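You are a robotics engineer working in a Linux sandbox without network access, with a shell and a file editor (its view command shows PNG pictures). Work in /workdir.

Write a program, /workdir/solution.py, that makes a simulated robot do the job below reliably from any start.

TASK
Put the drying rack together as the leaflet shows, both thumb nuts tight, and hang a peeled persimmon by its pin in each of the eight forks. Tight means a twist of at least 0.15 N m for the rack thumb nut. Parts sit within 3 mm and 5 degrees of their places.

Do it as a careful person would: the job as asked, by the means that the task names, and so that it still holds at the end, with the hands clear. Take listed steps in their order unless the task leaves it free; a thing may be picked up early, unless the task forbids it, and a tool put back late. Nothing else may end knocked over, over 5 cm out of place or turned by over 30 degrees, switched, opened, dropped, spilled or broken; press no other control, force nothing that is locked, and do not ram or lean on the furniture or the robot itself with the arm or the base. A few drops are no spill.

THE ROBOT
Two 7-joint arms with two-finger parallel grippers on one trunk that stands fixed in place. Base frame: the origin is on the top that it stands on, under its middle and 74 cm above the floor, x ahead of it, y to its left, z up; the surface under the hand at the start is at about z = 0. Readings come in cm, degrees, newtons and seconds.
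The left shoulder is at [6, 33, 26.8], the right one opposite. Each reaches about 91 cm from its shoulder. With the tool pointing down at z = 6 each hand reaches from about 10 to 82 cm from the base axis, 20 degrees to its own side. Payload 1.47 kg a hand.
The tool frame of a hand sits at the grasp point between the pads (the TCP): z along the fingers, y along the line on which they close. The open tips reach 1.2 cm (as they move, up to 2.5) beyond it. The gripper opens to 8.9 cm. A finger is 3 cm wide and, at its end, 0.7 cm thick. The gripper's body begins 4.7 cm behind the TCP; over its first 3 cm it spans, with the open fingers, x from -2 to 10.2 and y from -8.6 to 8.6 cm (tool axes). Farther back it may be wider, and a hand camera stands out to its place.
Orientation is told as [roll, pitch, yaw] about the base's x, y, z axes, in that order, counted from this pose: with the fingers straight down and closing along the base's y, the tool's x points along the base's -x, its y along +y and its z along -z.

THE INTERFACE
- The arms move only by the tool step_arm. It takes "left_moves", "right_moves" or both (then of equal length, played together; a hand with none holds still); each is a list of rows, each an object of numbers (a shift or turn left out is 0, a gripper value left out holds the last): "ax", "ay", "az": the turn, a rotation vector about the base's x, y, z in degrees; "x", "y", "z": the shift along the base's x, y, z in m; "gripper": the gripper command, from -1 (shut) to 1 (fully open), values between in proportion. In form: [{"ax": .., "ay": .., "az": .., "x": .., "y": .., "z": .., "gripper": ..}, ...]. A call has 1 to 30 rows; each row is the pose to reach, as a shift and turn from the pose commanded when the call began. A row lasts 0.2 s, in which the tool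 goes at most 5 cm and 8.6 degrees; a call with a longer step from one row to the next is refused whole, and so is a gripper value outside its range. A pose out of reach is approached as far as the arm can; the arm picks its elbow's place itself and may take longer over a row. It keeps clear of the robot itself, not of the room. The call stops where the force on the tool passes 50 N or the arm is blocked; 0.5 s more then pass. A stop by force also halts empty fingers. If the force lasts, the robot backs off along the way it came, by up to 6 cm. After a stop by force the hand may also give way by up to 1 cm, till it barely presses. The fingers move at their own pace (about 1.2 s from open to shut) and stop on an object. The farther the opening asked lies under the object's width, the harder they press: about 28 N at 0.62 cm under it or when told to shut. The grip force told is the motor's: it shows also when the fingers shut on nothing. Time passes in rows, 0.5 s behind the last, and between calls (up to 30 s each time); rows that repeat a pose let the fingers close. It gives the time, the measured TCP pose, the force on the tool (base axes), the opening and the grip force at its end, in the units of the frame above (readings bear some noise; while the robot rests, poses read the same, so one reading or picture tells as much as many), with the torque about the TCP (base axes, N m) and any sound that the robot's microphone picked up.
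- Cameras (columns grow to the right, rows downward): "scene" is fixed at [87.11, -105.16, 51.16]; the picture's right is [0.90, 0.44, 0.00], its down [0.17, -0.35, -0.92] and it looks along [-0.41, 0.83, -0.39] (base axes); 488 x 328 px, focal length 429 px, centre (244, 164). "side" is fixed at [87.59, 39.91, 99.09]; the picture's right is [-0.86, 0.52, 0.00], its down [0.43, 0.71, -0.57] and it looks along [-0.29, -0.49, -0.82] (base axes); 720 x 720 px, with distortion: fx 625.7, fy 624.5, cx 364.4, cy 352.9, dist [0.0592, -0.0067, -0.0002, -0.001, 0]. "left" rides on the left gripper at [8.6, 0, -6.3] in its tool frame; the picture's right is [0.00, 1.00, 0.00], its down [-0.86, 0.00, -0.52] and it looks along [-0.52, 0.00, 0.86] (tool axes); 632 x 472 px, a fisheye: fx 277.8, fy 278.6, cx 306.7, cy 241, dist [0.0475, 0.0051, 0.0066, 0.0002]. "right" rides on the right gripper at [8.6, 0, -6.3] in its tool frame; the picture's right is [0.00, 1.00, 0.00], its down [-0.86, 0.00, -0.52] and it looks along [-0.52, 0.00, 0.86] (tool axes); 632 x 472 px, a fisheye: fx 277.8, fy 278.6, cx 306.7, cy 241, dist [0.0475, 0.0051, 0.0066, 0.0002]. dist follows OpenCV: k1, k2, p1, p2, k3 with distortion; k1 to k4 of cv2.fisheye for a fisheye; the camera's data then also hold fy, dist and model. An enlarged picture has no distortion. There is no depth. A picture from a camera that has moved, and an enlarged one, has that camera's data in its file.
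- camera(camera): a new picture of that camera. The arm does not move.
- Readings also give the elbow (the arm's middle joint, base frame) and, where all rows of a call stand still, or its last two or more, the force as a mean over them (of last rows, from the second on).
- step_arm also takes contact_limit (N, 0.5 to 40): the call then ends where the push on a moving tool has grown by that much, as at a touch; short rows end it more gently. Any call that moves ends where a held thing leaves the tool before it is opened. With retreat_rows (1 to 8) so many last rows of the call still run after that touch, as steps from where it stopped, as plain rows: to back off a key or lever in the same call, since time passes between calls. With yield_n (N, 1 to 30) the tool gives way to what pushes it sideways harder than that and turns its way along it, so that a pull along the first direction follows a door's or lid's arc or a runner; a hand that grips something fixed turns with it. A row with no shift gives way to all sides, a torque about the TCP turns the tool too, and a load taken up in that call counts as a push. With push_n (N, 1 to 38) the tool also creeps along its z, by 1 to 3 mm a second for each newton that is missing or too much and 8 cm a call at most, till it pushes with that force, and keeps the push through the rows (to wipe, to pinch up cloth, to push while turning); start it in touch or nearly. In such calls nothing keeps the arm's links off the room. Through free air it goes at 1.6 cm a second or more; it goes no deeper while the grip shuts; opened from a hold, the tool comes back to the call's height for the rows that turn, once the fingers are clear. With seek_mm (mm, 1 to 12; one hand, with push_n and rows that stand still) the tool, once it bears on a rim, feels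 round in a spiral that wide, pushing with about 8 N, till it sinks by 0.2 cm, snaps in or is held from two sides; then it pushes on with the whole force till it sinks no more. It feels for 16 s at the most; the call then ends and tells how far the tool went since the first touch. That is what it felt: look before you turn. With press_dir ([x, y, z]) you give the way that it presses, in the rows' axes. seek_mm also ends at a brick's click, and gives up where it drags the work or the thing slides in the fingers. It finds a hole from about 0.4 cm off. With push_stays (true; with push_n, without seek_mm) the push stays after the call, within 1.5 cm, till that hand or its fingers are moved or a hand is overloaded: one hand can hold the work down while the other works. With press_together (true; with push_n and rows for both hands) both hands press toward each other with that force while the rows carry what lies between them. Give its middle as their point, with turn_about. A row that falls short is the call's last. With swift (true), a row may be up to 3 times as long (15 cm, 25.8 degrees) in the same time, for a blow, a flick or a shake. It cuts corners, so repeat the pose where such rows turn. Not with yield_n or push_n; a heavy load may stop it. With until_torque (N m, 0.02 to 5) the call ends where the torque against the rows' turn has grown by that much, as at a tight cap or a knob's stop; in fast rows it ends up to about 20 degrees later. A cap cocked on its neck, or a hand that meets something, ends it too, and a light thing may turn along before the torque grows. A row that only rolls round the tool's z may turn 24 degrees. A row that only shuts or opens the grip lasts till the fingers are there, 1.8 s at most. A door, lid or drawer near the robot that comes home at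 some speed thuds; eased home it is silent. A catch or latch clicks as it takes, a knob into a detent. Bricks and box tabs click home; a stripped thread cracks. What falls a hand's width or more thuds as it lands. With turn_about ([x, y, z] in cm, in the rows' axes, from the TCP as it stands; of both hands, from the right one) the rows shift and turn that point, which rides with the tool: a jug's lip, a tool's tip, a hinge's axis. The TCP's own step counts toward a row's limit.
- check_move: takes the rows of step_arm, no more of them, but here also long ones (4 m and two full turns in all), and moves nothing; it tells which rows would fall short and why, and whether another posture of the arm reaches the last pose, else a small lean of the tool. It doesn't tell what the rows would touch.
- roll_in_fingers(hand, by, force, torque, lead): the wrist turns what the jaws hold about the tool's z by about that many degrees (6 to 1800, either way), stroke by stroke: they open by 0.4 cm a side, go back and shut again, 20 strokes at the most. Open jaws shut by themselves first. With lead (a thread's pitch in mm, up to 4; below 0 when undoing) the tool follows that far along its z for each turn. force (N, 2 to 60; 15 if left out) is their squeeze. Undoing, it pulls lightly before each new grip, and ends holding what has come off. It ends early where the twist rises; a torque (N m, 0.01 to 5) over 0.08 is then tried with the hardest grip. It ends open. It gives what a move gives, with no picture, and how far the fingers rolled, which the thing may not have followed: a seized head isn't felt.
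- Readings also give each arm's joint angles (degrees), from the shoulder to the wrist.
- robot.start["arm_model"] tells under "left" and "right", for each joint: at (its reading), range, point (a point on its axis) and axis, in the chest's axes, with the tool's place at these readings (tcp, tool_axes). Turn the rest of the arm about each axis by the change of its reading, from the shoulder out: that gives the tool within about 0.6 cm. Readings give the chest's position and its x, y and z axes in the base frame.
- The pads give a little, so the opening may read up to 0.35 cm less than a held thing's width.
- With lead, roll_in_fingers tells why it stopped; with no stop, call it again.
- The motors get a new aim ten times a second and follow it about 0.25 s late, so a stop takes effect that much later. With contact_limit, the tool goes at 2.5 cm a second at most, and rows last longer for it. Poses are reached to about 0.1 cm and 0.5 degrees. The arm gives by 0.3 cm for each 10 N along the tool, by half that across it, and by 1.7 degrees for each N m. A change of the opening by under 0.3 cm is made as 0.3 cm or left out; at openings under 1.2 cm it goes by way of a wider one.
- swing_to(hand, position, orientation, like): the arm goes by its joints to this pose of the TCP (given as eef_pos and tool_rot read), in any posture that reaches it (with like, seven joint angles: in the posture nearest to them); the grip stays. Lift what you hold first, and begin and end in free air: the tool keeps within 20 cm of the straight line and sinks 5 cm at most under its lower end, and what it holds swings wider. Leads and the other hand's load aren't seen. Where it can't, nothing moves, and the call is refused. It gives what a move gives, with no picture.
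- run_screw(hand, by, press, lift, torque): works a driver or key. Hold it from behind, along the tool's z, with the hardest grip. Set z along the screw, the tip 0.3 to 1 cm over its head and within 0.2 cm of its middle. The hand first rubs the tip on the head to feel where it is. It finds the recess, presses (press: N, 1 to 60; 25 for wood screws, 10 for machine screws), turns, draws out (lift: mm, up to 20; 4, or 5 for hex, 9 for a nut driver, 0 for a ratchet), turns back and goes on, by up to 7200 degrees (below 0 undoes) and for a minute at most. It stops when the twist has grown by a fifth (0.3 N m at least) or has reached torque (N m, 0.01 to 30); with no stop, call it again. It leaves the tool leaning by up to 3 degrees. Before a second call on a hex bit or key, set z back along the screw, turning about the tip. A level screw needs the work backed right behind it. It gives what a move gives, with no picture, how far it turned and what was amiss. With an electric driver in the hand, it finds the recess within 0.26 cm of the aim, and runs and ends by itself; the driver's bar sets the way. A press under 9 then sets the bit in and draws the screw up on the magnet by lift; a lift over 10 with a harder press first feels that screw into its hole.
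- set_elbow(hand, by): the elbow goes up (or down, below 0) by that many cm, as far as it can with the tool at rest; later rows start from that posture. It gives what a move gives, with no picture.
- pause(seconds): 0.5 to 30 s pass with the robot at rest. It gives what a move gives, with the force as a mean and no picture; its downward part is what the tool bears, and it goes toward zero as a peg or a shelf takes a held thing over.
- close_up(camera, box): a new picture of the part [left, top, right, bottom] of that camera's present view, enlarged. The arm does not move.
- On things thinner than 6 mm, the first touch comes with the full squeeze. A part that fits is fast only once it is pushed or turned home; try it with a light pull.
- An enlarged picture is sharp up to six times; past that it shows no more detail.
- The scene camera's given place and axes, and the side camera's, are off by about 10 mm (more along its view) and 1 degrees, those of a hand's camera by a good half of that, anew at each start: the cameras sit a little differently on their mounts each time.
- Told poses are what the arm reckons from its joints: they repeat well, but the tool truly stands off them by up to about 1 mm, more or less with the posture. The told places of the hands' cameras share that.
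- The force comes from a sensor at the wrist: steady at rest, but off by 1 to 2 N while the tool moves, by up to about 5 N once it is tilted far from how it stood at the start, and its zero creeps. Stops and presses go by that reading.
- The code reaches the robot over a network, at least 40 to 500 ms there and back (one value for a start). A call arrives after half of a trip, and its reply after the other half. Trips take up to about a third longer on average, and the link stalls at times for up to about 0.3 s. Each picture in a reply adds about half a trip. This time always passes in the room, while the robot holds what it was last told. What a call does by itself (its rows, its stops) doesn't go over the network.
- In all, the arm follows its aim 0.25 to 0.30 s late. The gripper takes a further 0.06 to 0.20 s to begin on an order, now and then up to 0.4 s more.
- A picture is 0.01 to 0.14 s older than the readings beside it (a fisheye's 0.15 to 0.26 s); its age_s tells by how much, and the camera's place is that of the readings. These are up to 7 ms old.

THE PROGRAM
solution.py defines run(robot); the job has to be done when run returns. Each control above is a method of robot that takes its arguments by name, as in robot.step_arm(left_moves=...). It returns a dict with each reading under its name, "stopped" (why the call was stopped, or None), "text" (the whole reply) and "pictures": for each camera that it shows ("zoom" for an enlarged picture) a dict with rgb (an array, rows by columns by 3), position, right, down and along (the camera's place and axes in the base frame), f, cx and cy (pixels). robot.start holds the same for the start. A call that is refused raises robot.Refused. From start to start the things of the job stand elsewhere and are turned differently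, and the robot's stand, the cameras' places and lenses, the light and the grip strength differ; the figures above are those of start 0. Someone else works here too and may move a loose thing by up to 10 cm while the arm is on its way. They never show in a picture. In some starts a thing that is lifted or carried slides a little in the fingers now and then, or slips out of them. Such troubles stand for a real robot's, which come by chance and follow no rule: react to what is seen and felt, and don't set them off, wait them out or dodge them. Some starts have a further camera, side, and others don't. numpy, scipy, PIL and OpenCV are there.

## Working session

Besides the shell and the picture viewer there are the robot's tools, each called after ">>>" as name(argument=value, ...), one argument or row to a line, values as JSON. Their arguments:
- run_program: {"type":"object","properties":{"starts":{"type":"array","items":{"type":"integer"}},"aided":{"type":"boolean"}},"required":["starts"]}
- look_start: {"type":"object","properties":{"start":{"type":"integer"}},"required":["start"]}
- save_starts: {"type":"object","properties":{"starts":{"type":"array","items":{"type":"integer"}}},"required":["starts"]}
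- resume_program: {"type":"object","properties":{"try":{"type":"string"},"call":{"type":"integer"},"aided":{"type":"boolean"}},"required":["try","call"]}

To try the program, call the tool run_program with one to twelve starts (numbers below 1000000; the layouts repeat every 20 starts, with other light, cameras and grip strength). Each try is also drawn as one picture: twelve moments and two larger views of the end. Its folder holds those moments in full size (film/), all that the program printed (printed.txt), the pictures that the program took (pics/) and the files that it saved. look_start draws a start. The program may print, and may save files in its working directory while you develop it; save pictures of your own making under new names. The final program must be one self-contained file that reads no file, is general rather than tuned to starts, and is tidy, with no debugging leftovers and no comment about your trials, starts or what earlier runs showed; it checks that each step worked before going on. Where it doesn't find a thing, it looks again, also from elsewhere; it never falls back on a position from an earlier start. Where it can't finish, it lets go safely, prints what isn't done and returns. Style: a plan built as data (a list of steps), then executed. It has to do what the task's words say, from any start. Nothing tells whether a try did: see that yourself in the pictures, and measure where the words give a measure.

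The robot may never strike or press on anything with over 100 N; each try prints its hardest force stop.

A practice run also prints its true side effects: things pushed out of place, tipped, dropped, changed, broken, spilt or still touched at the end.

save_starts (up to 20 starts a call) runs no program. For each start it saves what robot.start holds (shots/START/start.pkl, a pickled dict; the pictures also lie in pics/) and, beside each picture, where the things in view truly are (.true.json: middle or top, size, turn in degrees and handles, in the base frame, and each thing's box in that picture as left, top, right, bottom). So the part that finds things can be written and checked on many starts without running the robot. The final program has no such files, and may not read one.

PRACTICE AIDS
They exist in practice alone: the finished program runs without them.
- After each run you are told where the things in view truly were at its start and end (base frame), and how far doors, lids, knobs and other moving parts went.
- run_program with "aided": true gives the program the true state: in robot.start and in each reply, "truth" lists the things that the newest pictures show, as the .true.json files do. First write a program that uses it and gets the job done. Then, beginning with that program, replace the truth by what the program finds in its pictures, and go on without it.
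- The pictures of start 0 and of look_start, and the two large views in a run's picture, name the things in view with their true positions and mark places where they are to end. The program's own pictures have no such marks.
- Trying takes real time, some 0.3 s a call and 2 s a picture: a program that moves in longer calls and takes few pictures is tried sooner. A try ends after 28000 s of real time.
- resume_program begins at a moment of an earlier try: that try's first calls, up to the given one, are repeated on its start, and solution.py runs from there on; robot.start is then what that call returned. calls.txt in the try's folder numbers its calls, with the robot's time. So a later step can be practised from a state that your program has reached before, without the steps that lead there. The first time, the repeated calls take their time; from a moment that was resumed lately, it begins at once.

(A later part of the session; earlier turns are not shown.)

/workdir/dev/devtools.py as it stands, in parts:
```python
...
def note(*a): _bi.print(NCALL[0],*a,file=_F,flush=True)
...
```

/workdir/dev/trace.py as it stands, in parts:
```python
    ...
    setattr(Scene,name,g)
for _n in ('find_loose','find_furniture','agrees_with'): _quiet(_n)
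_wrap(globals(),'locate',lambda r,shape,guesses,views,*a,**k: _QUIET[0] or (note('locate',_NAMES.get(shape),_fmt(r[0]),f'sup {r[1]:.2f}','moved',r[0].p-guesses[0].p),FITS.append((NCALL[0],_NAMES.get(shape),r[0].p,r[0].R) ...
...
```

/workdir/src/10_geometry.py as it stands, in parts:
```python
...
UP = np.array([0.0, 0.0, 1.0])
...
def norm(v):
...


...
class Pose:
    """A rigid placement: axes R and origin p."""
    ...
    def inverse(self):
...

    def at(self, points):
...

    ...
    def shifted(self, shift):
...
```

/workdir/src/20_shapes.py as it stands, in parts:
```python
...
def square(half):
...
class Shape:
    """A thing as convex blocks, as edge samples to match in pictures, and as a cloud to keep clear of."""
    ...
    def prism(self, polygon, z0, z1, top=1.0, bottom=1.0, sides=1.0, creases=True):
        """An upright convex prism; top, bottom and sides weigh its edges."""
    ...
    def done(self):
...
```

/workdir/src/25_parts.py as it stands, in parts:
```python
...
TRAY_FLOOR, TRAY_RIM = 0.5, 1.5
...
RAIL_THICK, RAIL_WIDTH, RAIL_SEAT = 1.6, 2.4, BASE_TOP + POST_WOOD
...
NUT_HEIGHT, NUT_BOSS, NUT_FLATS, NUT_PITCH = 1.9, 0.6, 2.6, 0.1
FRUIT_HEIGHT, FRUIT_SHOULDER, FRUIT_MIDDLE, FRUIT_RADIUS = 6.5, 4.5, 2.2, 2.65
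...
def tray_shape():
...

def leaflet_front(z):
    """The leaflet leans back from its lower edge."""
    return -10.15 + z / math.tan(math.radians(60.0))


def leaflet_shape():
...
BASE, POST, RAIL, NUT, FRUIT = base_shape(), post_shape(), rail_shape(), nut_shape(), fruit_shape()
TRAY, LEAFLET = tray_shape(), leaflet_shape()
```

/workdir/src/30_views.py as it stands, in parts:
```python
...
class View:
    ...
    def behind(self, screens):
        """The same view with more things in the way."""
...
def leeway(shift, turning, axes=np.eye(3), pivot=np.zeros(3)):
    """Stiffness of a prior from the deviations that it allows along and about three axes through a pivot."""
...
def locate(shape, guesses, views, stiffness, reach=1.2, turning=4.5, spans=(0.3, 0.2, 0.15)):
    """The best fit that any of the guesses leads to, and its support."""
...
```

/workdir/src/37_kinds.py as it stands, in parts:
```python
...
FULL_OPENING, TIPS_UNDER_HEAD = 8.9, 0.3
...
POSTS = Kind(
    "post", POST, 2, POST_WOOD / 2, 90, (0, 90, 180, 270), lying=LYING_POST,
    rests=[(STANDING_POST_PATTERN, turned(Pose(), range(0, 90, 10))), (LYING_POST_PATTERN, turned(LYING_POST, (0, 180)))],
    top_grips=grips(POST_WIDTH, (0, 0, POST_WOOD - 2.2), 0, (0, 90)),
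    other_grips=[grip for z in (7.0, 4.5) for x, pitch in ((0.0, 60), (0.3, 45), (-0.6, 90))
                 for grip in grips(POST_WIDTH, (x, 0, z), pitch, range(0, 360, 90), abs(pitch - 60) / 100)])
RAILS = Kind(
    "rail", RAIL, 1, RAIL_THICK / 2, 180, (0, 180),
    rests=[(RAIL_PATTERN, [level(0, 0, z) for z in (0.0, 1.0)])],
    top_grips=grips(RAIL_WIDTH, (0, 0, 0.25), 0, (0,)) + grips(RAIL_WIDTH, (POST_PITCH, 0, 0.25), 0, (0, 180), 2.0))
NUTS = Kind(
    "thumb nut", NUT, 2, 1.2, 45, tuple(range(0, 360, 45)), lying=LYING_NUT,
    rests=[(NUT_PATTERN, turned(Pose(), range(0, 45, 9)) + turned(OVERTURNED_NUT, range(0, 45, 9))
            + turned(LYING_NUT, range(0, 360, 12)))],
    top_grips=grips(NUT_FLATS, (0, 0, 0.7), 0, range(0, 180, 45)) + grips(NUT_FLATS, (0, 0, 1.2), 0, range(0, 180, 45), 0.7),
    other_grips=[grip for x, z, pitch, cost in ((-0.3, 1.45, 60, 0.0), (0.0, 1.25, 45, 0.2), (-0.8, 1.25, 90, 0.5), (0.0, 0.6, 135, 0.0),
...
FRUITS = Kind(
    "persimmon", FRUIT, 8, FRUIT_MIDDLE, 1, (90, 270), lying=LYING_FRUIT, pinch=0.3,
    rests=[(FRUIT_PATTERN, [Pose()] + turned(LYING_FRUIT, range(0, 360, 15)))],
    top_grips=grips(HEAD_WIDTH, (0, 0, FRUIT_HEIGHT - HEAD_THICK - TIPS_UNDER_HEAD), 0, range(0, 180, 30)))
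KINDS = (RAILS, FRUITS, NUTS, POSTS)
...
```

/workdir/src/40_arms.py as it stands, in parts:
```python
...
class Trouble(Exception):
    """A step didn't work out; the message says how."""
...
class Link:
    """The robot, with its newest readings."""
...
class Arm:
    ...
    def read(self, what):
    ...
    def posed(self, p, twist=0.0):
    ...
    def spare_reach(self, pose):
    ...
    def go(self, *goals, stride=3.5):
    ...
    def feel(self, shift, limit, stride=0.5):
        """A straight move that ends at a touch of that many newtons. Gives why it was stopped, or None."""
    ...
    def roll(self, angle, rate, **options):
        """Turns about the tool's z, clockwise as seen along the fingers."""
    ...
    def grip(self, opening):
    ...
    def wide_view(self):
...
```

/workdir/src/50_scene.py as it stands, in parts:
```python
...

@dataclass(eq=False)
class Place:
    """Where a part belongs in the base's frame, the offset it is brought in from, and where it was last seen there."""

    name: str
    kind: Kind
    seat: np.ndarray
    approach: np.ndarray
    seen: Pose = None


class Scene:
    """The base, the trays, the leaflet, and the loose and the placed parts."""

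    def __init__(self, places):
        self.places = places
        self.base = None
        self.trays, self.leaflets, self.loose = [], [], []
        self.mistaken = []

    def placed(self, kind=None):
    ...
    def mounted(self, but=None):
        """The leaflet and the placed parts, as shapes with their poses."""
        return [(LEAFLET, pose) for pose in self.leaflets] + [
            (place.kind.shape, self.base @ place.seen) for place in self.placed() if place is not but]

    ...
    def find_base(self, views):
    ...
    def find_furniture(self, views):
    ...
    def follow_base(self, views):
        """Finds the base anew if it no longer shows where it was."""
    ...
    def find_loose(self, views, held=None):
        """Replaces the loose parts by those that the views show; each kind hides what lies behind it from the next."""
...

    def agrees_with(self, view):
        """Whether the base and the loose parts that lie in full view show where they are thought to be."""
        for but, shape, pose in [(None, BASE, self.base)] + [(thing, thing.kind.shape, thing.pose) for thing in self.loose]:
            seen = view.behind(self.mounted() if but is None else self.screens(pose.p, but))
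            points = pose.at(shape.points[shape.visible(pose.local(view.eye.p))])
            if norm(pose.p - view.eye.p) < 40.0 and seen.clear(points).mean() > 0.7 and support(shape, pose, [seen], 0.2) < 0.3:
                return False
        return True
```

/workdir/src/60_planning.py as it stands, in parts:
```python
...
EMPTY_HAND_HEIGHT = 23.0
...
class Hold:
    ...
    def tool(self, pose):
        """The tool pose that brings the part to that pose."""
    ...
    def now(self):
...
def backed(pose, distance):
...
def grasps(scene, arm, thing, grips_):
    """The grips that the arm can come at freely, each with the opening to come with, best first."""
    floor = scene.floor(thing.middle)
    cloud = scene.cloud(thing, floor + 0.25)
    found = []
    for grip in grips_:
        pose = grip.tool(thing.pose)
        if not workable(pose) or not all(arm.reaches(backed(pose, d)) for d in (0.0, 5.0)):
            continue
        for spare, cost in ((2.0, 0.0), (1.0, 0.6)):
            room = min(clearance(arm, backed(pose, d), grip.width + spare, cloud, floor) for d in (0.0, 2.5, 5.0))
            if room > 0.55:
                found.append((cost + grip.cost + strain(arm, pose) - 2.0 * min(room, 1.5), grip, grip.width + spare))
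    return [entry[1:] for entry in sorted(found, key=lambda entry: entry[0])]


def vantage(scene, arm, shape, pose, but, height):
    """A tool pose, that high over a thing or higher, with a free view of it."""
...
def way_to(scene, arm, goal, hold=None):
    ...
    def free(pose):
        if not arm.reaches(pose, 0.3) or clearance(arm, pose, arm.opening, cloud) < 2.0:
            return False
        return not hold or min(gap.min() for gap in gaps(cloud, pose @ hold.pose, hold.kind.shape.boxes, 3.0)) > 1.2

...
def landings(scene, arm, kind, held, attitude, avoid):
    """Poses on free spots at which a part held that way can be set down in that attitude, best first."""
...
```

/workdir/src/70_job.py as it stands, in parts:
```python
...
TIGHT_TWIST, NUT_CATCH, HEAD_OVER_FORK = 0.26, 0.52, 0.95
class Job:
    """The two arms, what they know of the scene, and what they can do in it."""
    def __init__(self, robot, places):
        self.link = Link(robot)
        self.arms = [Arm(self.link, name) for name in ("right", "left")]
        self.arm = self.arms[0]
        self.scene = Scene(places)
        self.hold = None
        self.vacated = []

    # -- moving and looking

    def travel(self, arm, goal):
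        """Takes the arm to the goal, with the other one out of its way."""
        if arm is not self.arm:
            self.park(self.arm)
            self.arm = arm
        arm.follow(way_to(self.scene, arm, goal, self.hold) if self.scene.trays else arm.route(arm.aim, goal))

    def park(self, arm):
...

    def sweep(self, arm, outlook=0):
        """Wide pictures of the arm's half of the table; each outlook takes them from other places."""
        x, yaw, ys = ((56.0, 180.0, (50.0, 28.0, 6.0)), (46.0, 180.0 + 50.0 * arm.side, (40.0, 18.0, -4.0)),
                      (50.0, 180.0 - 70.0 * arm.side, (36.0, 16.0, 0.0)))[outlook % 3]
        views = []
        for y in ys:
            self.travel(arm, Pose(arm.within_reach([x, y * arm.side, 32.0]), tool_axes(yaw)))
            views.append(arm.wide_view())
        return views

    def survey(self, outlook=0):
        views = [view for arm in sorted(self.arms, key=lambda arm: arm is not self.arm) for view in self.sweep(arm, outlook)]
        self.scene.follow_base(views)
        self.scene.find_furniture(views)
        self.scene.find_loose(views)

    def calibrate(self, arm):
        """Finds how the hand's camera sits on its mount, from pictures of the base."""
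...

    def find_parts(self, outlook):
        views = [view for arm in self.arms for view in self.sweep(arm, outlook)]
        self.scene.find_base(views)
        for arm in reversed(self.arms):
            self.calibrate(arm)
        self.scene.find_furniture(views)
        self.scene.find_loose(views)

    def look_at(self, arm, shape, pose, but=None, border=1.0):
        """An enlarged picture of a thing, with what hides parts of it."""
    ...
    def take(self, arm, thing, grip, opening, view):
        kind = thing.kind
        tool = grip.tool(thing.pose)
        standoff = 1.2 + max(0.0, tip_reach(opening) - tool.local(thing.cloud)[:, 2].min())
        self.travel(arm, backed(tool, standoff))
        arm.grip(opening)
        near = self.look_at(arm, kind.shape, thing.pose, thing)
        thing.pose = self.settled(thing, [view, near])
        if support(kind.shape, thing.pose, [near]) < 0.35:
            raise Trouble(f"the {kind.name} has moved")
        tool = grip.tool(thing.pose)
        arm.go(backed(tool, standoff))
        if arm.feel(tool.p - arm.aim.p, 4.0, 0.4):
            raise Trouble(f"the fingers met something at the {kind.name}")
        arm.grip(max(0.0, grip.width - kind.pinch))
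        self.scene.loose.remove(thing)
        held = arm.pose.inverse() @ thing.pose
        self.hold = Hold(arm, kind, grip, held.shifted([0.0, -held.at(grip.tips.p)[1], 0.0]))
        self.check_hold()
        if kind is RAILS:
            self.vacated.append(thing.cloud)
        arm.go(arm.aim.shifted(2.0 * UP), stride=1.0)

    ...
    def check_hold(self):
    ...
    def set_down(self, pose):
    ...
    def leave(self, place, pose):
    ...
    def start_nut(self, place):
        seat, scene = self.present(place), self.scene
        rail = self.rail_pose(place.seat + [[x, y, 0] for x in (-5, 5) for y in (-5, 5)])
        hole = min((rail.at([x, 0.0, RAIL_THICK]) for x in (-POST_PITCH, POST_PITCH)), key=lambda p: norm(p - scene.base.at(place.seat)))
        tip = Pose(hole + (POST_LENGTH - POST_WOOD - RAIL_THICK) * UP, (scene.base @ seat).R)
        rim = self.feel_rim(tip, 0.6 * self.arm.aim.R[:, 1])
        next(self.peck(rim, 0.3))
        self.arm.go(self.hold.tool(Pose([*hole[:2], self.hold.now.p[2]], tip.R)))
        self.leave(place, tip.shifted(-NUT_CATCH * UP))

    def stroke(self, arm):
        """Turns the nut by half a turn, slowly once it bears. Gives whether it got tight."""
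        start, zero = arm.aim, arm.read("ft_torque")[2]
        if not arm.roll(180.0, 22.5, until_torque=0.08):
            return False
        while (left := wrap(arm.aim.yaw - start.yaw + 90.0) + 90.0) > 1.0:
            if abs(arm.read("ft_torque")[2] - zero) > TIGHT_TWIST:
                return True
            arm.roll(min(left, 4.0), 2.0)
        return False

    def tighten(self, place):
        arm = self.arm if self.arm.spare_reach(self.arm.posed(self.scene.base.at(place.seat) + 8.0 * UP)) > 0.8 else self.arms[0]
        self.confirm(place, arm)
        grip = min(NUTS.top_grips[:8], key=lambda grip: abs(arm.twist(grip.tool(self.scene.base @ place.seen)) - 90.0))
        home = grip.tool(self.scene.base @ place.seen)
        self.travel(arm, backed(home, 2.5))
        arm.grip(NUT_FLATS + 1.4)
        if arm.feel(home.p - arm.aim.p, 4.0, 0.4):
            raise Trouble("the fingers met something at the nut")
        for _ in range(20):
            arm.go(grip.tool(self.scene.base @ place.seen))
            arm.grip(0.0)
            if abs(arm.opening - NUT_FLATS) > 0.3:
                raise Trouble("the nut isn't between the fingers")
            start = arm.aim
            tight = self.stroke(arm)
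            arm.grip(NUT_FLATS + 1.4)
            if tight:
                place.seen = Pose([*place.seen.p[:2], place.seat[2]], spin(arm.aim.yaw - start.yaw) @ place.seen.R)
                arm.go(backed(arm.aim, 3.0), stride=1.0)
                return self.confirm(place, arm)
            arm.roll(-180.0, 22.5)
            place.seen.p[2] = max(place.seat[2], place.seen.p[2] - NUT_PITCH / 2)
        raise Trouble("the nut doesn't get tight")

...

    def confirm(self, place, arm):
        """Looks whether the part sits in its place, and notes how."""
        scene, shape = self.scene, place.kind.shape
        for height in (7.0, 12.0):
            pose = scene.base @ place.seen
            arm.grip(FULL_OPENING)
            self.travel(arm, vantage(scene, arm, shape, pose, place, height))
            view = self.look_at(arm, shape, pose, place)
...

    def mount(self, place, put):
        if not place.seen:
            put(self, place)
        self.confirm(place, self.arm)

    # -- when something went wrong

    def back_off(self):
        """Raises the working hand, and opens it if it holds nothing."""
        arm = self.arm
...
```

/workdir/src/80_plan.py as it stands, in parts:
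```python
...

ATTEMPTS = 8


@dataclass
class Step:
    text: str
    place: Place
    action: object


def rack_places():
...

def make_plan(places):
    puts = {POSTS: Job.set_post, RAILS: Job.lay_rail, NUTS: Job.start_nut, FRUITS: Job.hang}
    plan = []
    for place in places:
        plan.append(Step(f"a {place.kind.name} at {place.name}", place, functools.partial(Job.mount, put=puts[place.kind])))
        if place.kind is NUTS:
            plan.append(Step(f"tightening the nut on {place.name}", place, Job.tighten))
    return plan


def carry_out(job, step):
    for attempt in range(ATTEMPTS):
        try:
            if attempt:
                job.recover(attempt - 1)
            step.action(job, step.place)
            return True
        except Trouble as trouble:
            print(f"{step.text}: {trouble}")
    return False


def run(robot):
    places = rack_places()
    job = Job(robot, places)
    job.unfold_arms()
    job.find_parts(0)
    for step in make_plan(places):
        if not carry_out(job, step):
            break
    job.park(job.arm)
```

```bash
cd /workdir; python3 - <<'E'
import re
def sub(f,a,b,n=1):
    s=open(f).read(); assert s.count(a)>=1,(f,a); open(f,'w').write(s.replace(a,b) if n==0 else s.replace(a,b,n))
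sub('src/25_parts.py','''def leaflet_front(z):''','''def holder_shape():
    """The sleeve that a post stands in on its tray."""
    shape = Shape(1.0)
    shape.prism(square(1.75), 0, 2.0)
    return shape.done()


def leaflet_front(z):''')
sub('src/25_parts.py','TRAY, LEAFLET = tray_shape(), leaflet_shape()','TRAY, HOLDER, LEAFLET = tray_shape(), holder_shape(), leaflet_shape()')
f='src/50_scene.py'
sub(f,'''    seen: Pose = None

''','''    seen: Pose = None
    tight: bool = False

''')
sub(f,'''    """The base, the trays, the leaflet, and the loose and the placed parts."""''','''    """The base, the furniture, the loose and the placed parts, and the sightings and grips that proved wrong."""''')
sub(f,'''        self.trays, self.leaflets, self.loose = [], [], []
        self.mistaken = []
''','''        self.mapped = False
        self.trays, self.holders, self.leaflets, self.loose = [], [], [], []
        self.mistaken, self.missed = [], []
''')
sub(f,'''        """The leaflet and the placed parts, as shapes with their poses."""
        return [(LEAFLET, pose) for pose in self.leaflets] + [''','''        """The leaflet, the holders and the placed parts, as shapes with their poses."""
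        return [(LEAFLET, pose) for pose in self.leaflets] + [(HOLDER, pose) for pose in self.holders] + [''')
s=open(f).read(); s=s[:s.index('    def agrees_with')]+'''    def missing(self):
        """The names of what there should be more of."""
        counts = [("tray", len(self.trays), 2), ("leaflet", len(self.leaflets), 1)] + [
            (kind.name, sum(thing.kind is kind for thing in self.loose) + len(self.placed(kind)), kind.count) for kind in KINDS]
        return [name for name, seen, count in counts if seen < count]


'''
open(f,'w').write(s)
f='src/60_planning.py'
sub(f,'''        for spare, cost in ((2.0, 0.0), (1.0, 0.6)):
''','''        misses = sum(norm(pose.p - other.p) < 1.5 and (np.abs(np.diag(pose.R.T @ other.R)) > 0.95).all() for other in scene.missed)
        for spare, cost in ((2.0, 1.5 * misses), (1.0, 1.5 * misses + 0.6)):
''')
sub(f,'hold.kind.shape.boxes, 3.0)) > 1.2','hold.kind.shape.boxes, FRUIT_HEIGHT + TRAY_FLOOR)) > 1.2')
f='src/70_job.py'
sub(f,'if self.scene.trays else arm.route','if self.scene.mapped else arm.route')
sub(f,'''        self.vacated = []
''','''        self.vacated = []
        self.outlook = 0
''')
sub(f,'''    def sweep(self, arm, outlook=0):''','''    def sweep(self, arm):''')
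sub(f,'''(36.0, 16.0, 0.0)))[outlook % 3]''','''(36.0, 16.0, 0.0)))[self.outlook % 3]''')
sub(f,'''    def survey(self, outlook=0):
        views = [view for arm in sorted(self.arms, key=lambda arm: arm is not self.arm) for view in self.sweep(arm, outlook)]''','''    def survey(self):
        views = [view for arm in sorted(self.arms, key=lambda arm: arm is not self.arm) for view in self.sweep(arm)]''')
sub(f,'''    def find_parts(self, outlook):
        views = [view for arm in self.arms for view in self.sweep(arm, outlook)]
        self.scene.find_base(views)
        for arm in reversed(self.arms):
            self.calibrate(arm)
        self.scene.find_furniture(views)
        self.scene.find_loose(views)
''','''    def map_table(self):
        scene = self.scene
        views = [view for arm in self.arms for view in self.sweep(arm)]
        scene.find_base(views)
        for arm in reversed(self.arms):
            self.calibrate(arm)
        scene.find_furniture(views)
        scene.find_loose(views)
        scene.holders = [thing.pose for thing in scene.loose if thing.kind is POSTS and thing.pose.tilt < 30.0]
        scene.mapped = True

    def count_parts(self):
        if missing := self.scene.missing():
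            raise Trouble(f"not every {', '.join(missing)} is to be seen")
''')
sub(f,'''        arm.go(backed(tool, standoff))
        if arm.feel''','''        arm.go(backed(tool, standoff))
        self.scene.missed.append(tool)
        if arm.feel''')
sub(f,'''        self.check_hold()
        if kind is RAILS:''','''        self.check_hold()
        self.scene.missed.pop()
        if kind is RAILS:''')
sub(f,'''        self.arm.go(self.hold.tool(Pose([*hole[:2], self.hold.now.p[2]], tip.R)))
        self.leave(place, tip.shifted(-NUT_CATCH * UP))''','''        self.leave(place, tip.shifted(-NUT_CATCH * UP))''')
sub(f,'''    def stroke(self, arm):
        """Turns the nut by half a turn, slowly once it bears. Gives whether it got tight."""
        start, zero = arm.aim, arm.read("ft_torque")[2]
        if not arm.roll(180.0, 22.5, until_torque=0.08):''','''    def stroke(self, arm, rate):
        """Turns the nut by half a turn, in small steps once it bears. Gives whether it got tight."""
        start, zero = arm.aim, arm.read("ft_torque")[2]
        if not arm.roll(180.0, rate, until_torque=0.08):''')
sub(f,'arm.roll(min(left, 4.0), 2.0)','arm.roll(min(left, 2.5), 2.5)')
sub(f,'''        arm = self.arm if self.arm.spare_reach(self.arm.posed(self.scene.base.at(place.seat) + 8.0 * UP)) > 0.8 else self.arms[0]
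        self.confirm(place, arm)
''','''        if not place.seen:
            self.start_nut(place)
        arm = self.arm_for(place)
        self.confirm(place, arm)
''')
sub(f,'''            tight = self.stroke(arm)
''','''            tight = self.stroke(arm, 22.5 if place.seen.p[2] > place.seat[2] + 1.5 * NUT_PITCH else 10.0)
''')
sub(f,'''                return self.confirm(place, arm)
''','''                place.tight = True
                return self.confirm(place, arm)
''')
s=open(f).read()
a=s.index('    def confirm(self'); 
s=s[:a]+'''    def arm_for(self, place):
        """The working arm if it reaches over the place, else the other."""
        over = self.scene.base.at([*place.seat[:2], RAIL_SEAT + 10.0])
        return max(self.arms, key=lambda arm: min(arm.spare_reach(arm.posed(over)), 0.8) + 0.01 * (arm is self.arm))

    def confirm(self, place, arm):
        """Looks whether the part sits in its place, and notes how."""
        scene, shape = self.scene, place.kind.shape
        for height in (7.0, 12.0):
            pose = scene.base @ place.seen
            arm.grip(FULL_OPENING)
            self.travel(arm, vantage(scene, arm, shape, pose, place, height))
            view = self.look_at(arm, shape, pose, place)
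            found, shown = locate(shape, [pose], [view], leeway((0.3, 0.3, 0.04), (1.5, 1.5, 5.0)), 0.8)
            if shown > 0.35 and norm(found.p - pose.p) < 0.9:
                place.seen = scene.base.inverse() @ found
                return
            scene.follow_base([arm.wide_view()])
        place.seen, place.tight = None, False
        raise Trouble(f"the {place.kind.name} doesn't sit in {place.name}")

    def mount(self, place, put):
        if not place.seen:
            put(self, place)
        self.confirm(place, self.arm)

    def fasten(self, place):
        if not place.tight:
            self.tighten(place)

    def review(self):
        """Looks at the fruit once more, since a later one may have brushed an earlier one."""
        for place in self.scene.placed(FRUITS):
            self.confirm(place, self.arm_for(place))

    # -- when something went wrong

    def back_off(self):
        """Raises the working hand, and opens it if it holds nothing."""
        arm = self.arm
        if self.hold:
            try:
                self.check_hold()
            except Trouble:
                self.hold = None
        if not self.hold and arm.opening < 3.0:
            arm.grip(arm.opening + 1.4)
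        if arm.aim.p[2] < EMPTY_HAND_HEIGHT:
            arm.feel(4.0 * UP, 8.0)

    def put_aside(self):
        hold = self.hold
        for attitude in [Pose()] + [hold.kind.lying] * bool(hold.kind.lying):
            for pose in itertools.islice(landings(self.scene, hold.arm, hold.kind, hold.pose, attitude, self.vacated), 1):
                return self.set_down(pose)
        raise Trouble(f"there is no spot for the {hold.kind.name}")

    def recover(self, failures):
        """Gets clear and looks round; a part in hand is tried twice before it is set down and taken anew."""
        self.back_off()
        self.outlook = failures // 2 if self.scene.mapped else failures
        if self.hold and failures % 2:
            self.scene.follow_base([self.arm.wide_view().behind([(self.hold.kind.shape, self.hold.now)])])
        elif self.scene.mapped:
            if self.hold:
                self.put_aside()
            self.survey()

    def retire(self):
        """Sets down what is in hand, and takes the hands out of the way."""
        if self.hold:
            self.back_off()
        if self.hold:
            self.put_aside()
        self.park(self.arm)


'''
open(f,'w').write(s)
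f='src/80_plan.py'
s=open(f).read()
s=s.replace('''ATTEMPTS = 8


@dataclass
class Step:
    text: str
    place: Place
    action: object
''','''@dataclass
class Step:
    """One step of the plan. The steps after a vital one can't be done without it."""

    text: str
    action: object
    arguments: tuple = ()
    vital: bool = True
    attempts: int = 8
''')
s=s[:s.index('def make_plan')]+'''def make_plan(places):
    puts = {POSTS: Job.set_post, RAILS: Job.lay_rail, NUTS: Job.start_nut, FRUITS: Job.hang}
    plan = [Step("unfolding the arms", Job.unfold_arms, attempts=3),
            Step("mapping the table", Job.map_table, attempts=4),
            Step("counting the parts", Job.count_parts, vital=False, attempts=3)]
    for place in places:
        if place.kind is NUTS:
            plan.append(Step(f"a tight thumb nut on {place.name}", Job.fasten, (place,)))
        else:
            plan.append(Step(f"a {place.kind.name} at {place.name}", Job.mount, (place, puts[place.kind]), place.kind is not FRUITS))
    return plan + [Step(f"a last look at {place.name}", Job.mount, (place, Job.hang), False, 4) for place in places if place.kind is FRUITS]


def carry_out(job, step):
    """Tries the step, and again after each trouble. Gives whether it worked."""
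    for failures in range(step.attempts):
        try:
            if failures:
                job.recover(failures)
            step.action(job, *step.arguments)
            return True
        except Trouble as trouble:
            print(f"{step.text}: {trouble}")
    return False


def run(robot):
    places = rack_places()
    job = Job(robot, places)
    for step in make_plan(places):
        if not carry_out(job, step) and step.vital:
            break
    carry_out(job, Step("clearing the hands", Job.retire, attempts=3))
    undone = [f"the {place.kind.name} at {place.name}" for place in places if not (place.tight if place.kind is NUTS else place.seen)]
    print(f"Not done: {', '.join(undone)}." if undone else "The rack is built and all eight persimmons hang in it.")
'''
open(f,'w').write(s)
f='src/70_job.py'
sub(f,'''    def review(self):
        """Looks at the fruit once more, since a later one may have brushed an earlier one."""
        for place in self.scene.placed(FRUITS):
            self.confirm(place, self.arm_for(place))

''','')
sub(f,'''        self.confirm(place, self.arm)

    def fasten(self, place):
        if not place.tight:
            self.tighten(place)
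''','''        self.confirm(place, self.arm_for(place))
''')
sub(f,'''    def tighten(self, place):
        if not place.seen:
            self.start_nut(place)
        arm = self.arm_for(place)
        self.confirm(place, arm)
''','''    def tighten(self, place):
        """Puts a nut on the stud if there is none, and turns it down half a turn at a time."""
        self.mount(place, Job.start_nut)
        arm = self.arm
''')
sub('src/80_plan.py','Job.fasten','Job.tighten')
sub('src/80_plan.py',' NUTS: Job.start_nut,','')
sub('dev/trace.py',",'agrees_with'","")
E
cat >> dev/trace.py <<'E'
_PREV={}
_c2=Link.call
def _watch(self,control,**a):
    r=_c2(self,control,**a)
    if r.get('stopped') and 'left the tool' in str(r['stopped']): note('SLIP',[self.readings[k+'_eef_pos'] for k in('left','right')])
    if r.get('pictures') and r.get('truth'):
        for t in r['truth']:
            old=_PREV.setdefault(t['name'],[]); c=np.array(t['centre']); d=min([norm(c-o) for o in old],default=0)
            tcp=min(norm(c-self.readings[k+'_eef_pos']) for k in('left','right'))
            if d>0.6 and tcp>5.5: note('MOVED',t['name'],c,'yaw',t.get('yaw'),'tilt',t.get('tilt'),f'{d:.1f}')
            if d>0.6 and tcp>5.5 or not old: old.append(c)
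        if NCALL[0]<45:
            for t in r['truth']: _PREV[t['name']].append(np.array(t['centre']))
    return r
Link.call=_watch
E
sed -i 's/^        if NCALL\[0\]<45:$/        if True:/; s/if d>0.6 and tcp>5.5: note/if d>0.6 and tcp>5.5 and NCALL[0]>30: note/' dev/trace.py
dev/mk.sh dev/trace.py; sed -n 1,30p runs/018_start22/log.txt | cut -c1-200
```

```text
33 calib [51.69 -4.58  0.  ] y176.3 t0.1 [0.65 0.68 0.73 0.61 0.68] [ 0.22  0.01  0.73 -0.3  -0.15  0.51]
45 calib [51.87 -4.54  0.  ] y176.3 t0.1 [0.64 0.68 0.68 0.65 0.71] [0.24 0.23 0.26 0.39 0.02 0.23]
45 loose rail [52.1 27.3  2.4] t0 m0.52 | pers [ 53.7 -38.    2.7] t0 m0.54 | pers [ 53.6 -29.8   2.7] t0 m0.53 | pers [ 62.7 -46.3   2.7] t0 m0.52 | pers [ 62.7 -38.    2.7] t0 m0.51 | pers [54.2 15.
49 locate post [ 41.68 -42.61   0.5 ] y89.9 t0.4 sup 0.51 moved [-0.05 -0.17  0.1 ]
52 settled post [ 41.62 -42.58   0.5 ] y90.4 t0.1 sup [0.5, 0.57]
56 took post open 4.0 r [41.59, -42.54, 13.31] [0.1, -0.2, -179.8] F [0.3, 0.6, -0.5] T [-0.09, 0.04, 0.0] o 2.0 g 26.9 q [-30, -12, 15, 146, 4, 46, -18]
59 in hand post change [-0.06 -0.02  0.07  0.19  0.59 -0.05] o 2.0 g 26.7
60 locate base [51.9  -4.52  0.  ] y176.3 t0.1 sup 0.58 moved [ 0.04  0.01 -0.  ]
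62    [step_arm] stopped in row 14 (right hand): the force on the tool (touch)
62 touch -0.03 z 4.78 in base [-7.92  0.64] F [0.2 0.2 0.7]
64 touch -0.93 z 3.85 in base [-7.99  0.02] F [ 0.1  0.4 -0.2]
65 pressed True -0.02 [-8.03 -0.05  1.95]
65 leave r [59.94, -4.98, 12.8] [0.3, -0.7, 175.8] F [-0.2, -0.1, 5.7] T [-0.06, -0.02, 0.02] o 2.0 g 27.5 q [4, 36, 30, 88, -20, 62, 44]
65    held at [-0.03 -0.05 -0.05]
70 locate post [59.81 -5.02  2.01] y87.0 t0.5 sup 0.48 moved [-0.07  0.01 -0.  ]
70 CONFIRMED the first socket [ 0.07 -0.01 -0.  ] t0.5 time 147.1
73 locate post [ 41.74 -33.62   0.65] y0.7 t0.4 sup 0.53 moved [ 0.11 -0.14  0.24]
76 settled post [ 41.67 -33.55   0.52] y-0.4 t0.1 sup [0.53, 0.51]
80 took post open 4.0 r [41.64, -33.45, 13.33] [0.0, 0.1, 179.9] F [0.3, 0.1, -0.4] T [-0.02, 0.03, 0.0] o 2.0 g 26.7 q [-27, -15, 26, 148, 9, 46, -8]
82 in hand post change [-0.08  0.01  0.04 -0.19  0.32  0.  ] o 2.0 g 26.9
83 locate base [51.92 -4.57 -0.  ] y176.2 t0.1 sup 0.56 moved [ 0.02 -0.04 -0.01]
85    [step_arm] stopped in row 13 (right hand): the force on the tool (touch)
85 touch -0.02 z 4.76 in base [7.97 0.56] F [0.4 0.4 0.5]
87    [step_arm] stopped in row 8 (right hand): the force on the tool (touch)
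87 touch -0.19 z 4.57 in base [ 7.95 -0.06] F [0.1 0.1 0.4]
89 pressed True 0.00 [8.06 0.03 1.98]
89 leave r [43.99, -4.01, 12.83] [0.1, -0.5, 176.7] F [0.6, 0.2, 5.9] T [-0.08, -0.01, 0.01] o 2.0 g 26.7 q [-10, 14, 48, 123, -13, 49, 50]
89    held at [ 0.06  0.03 -0.02]
94 locate post [43.74 -4.11  1.98] y-2.7 t0.9 sup 0.50 moved [-0.2  -0.07 -0.01]
94 CONFIRMED the second socket [ 0.19  0.08 -0.01] t0.9 time 191.9
```

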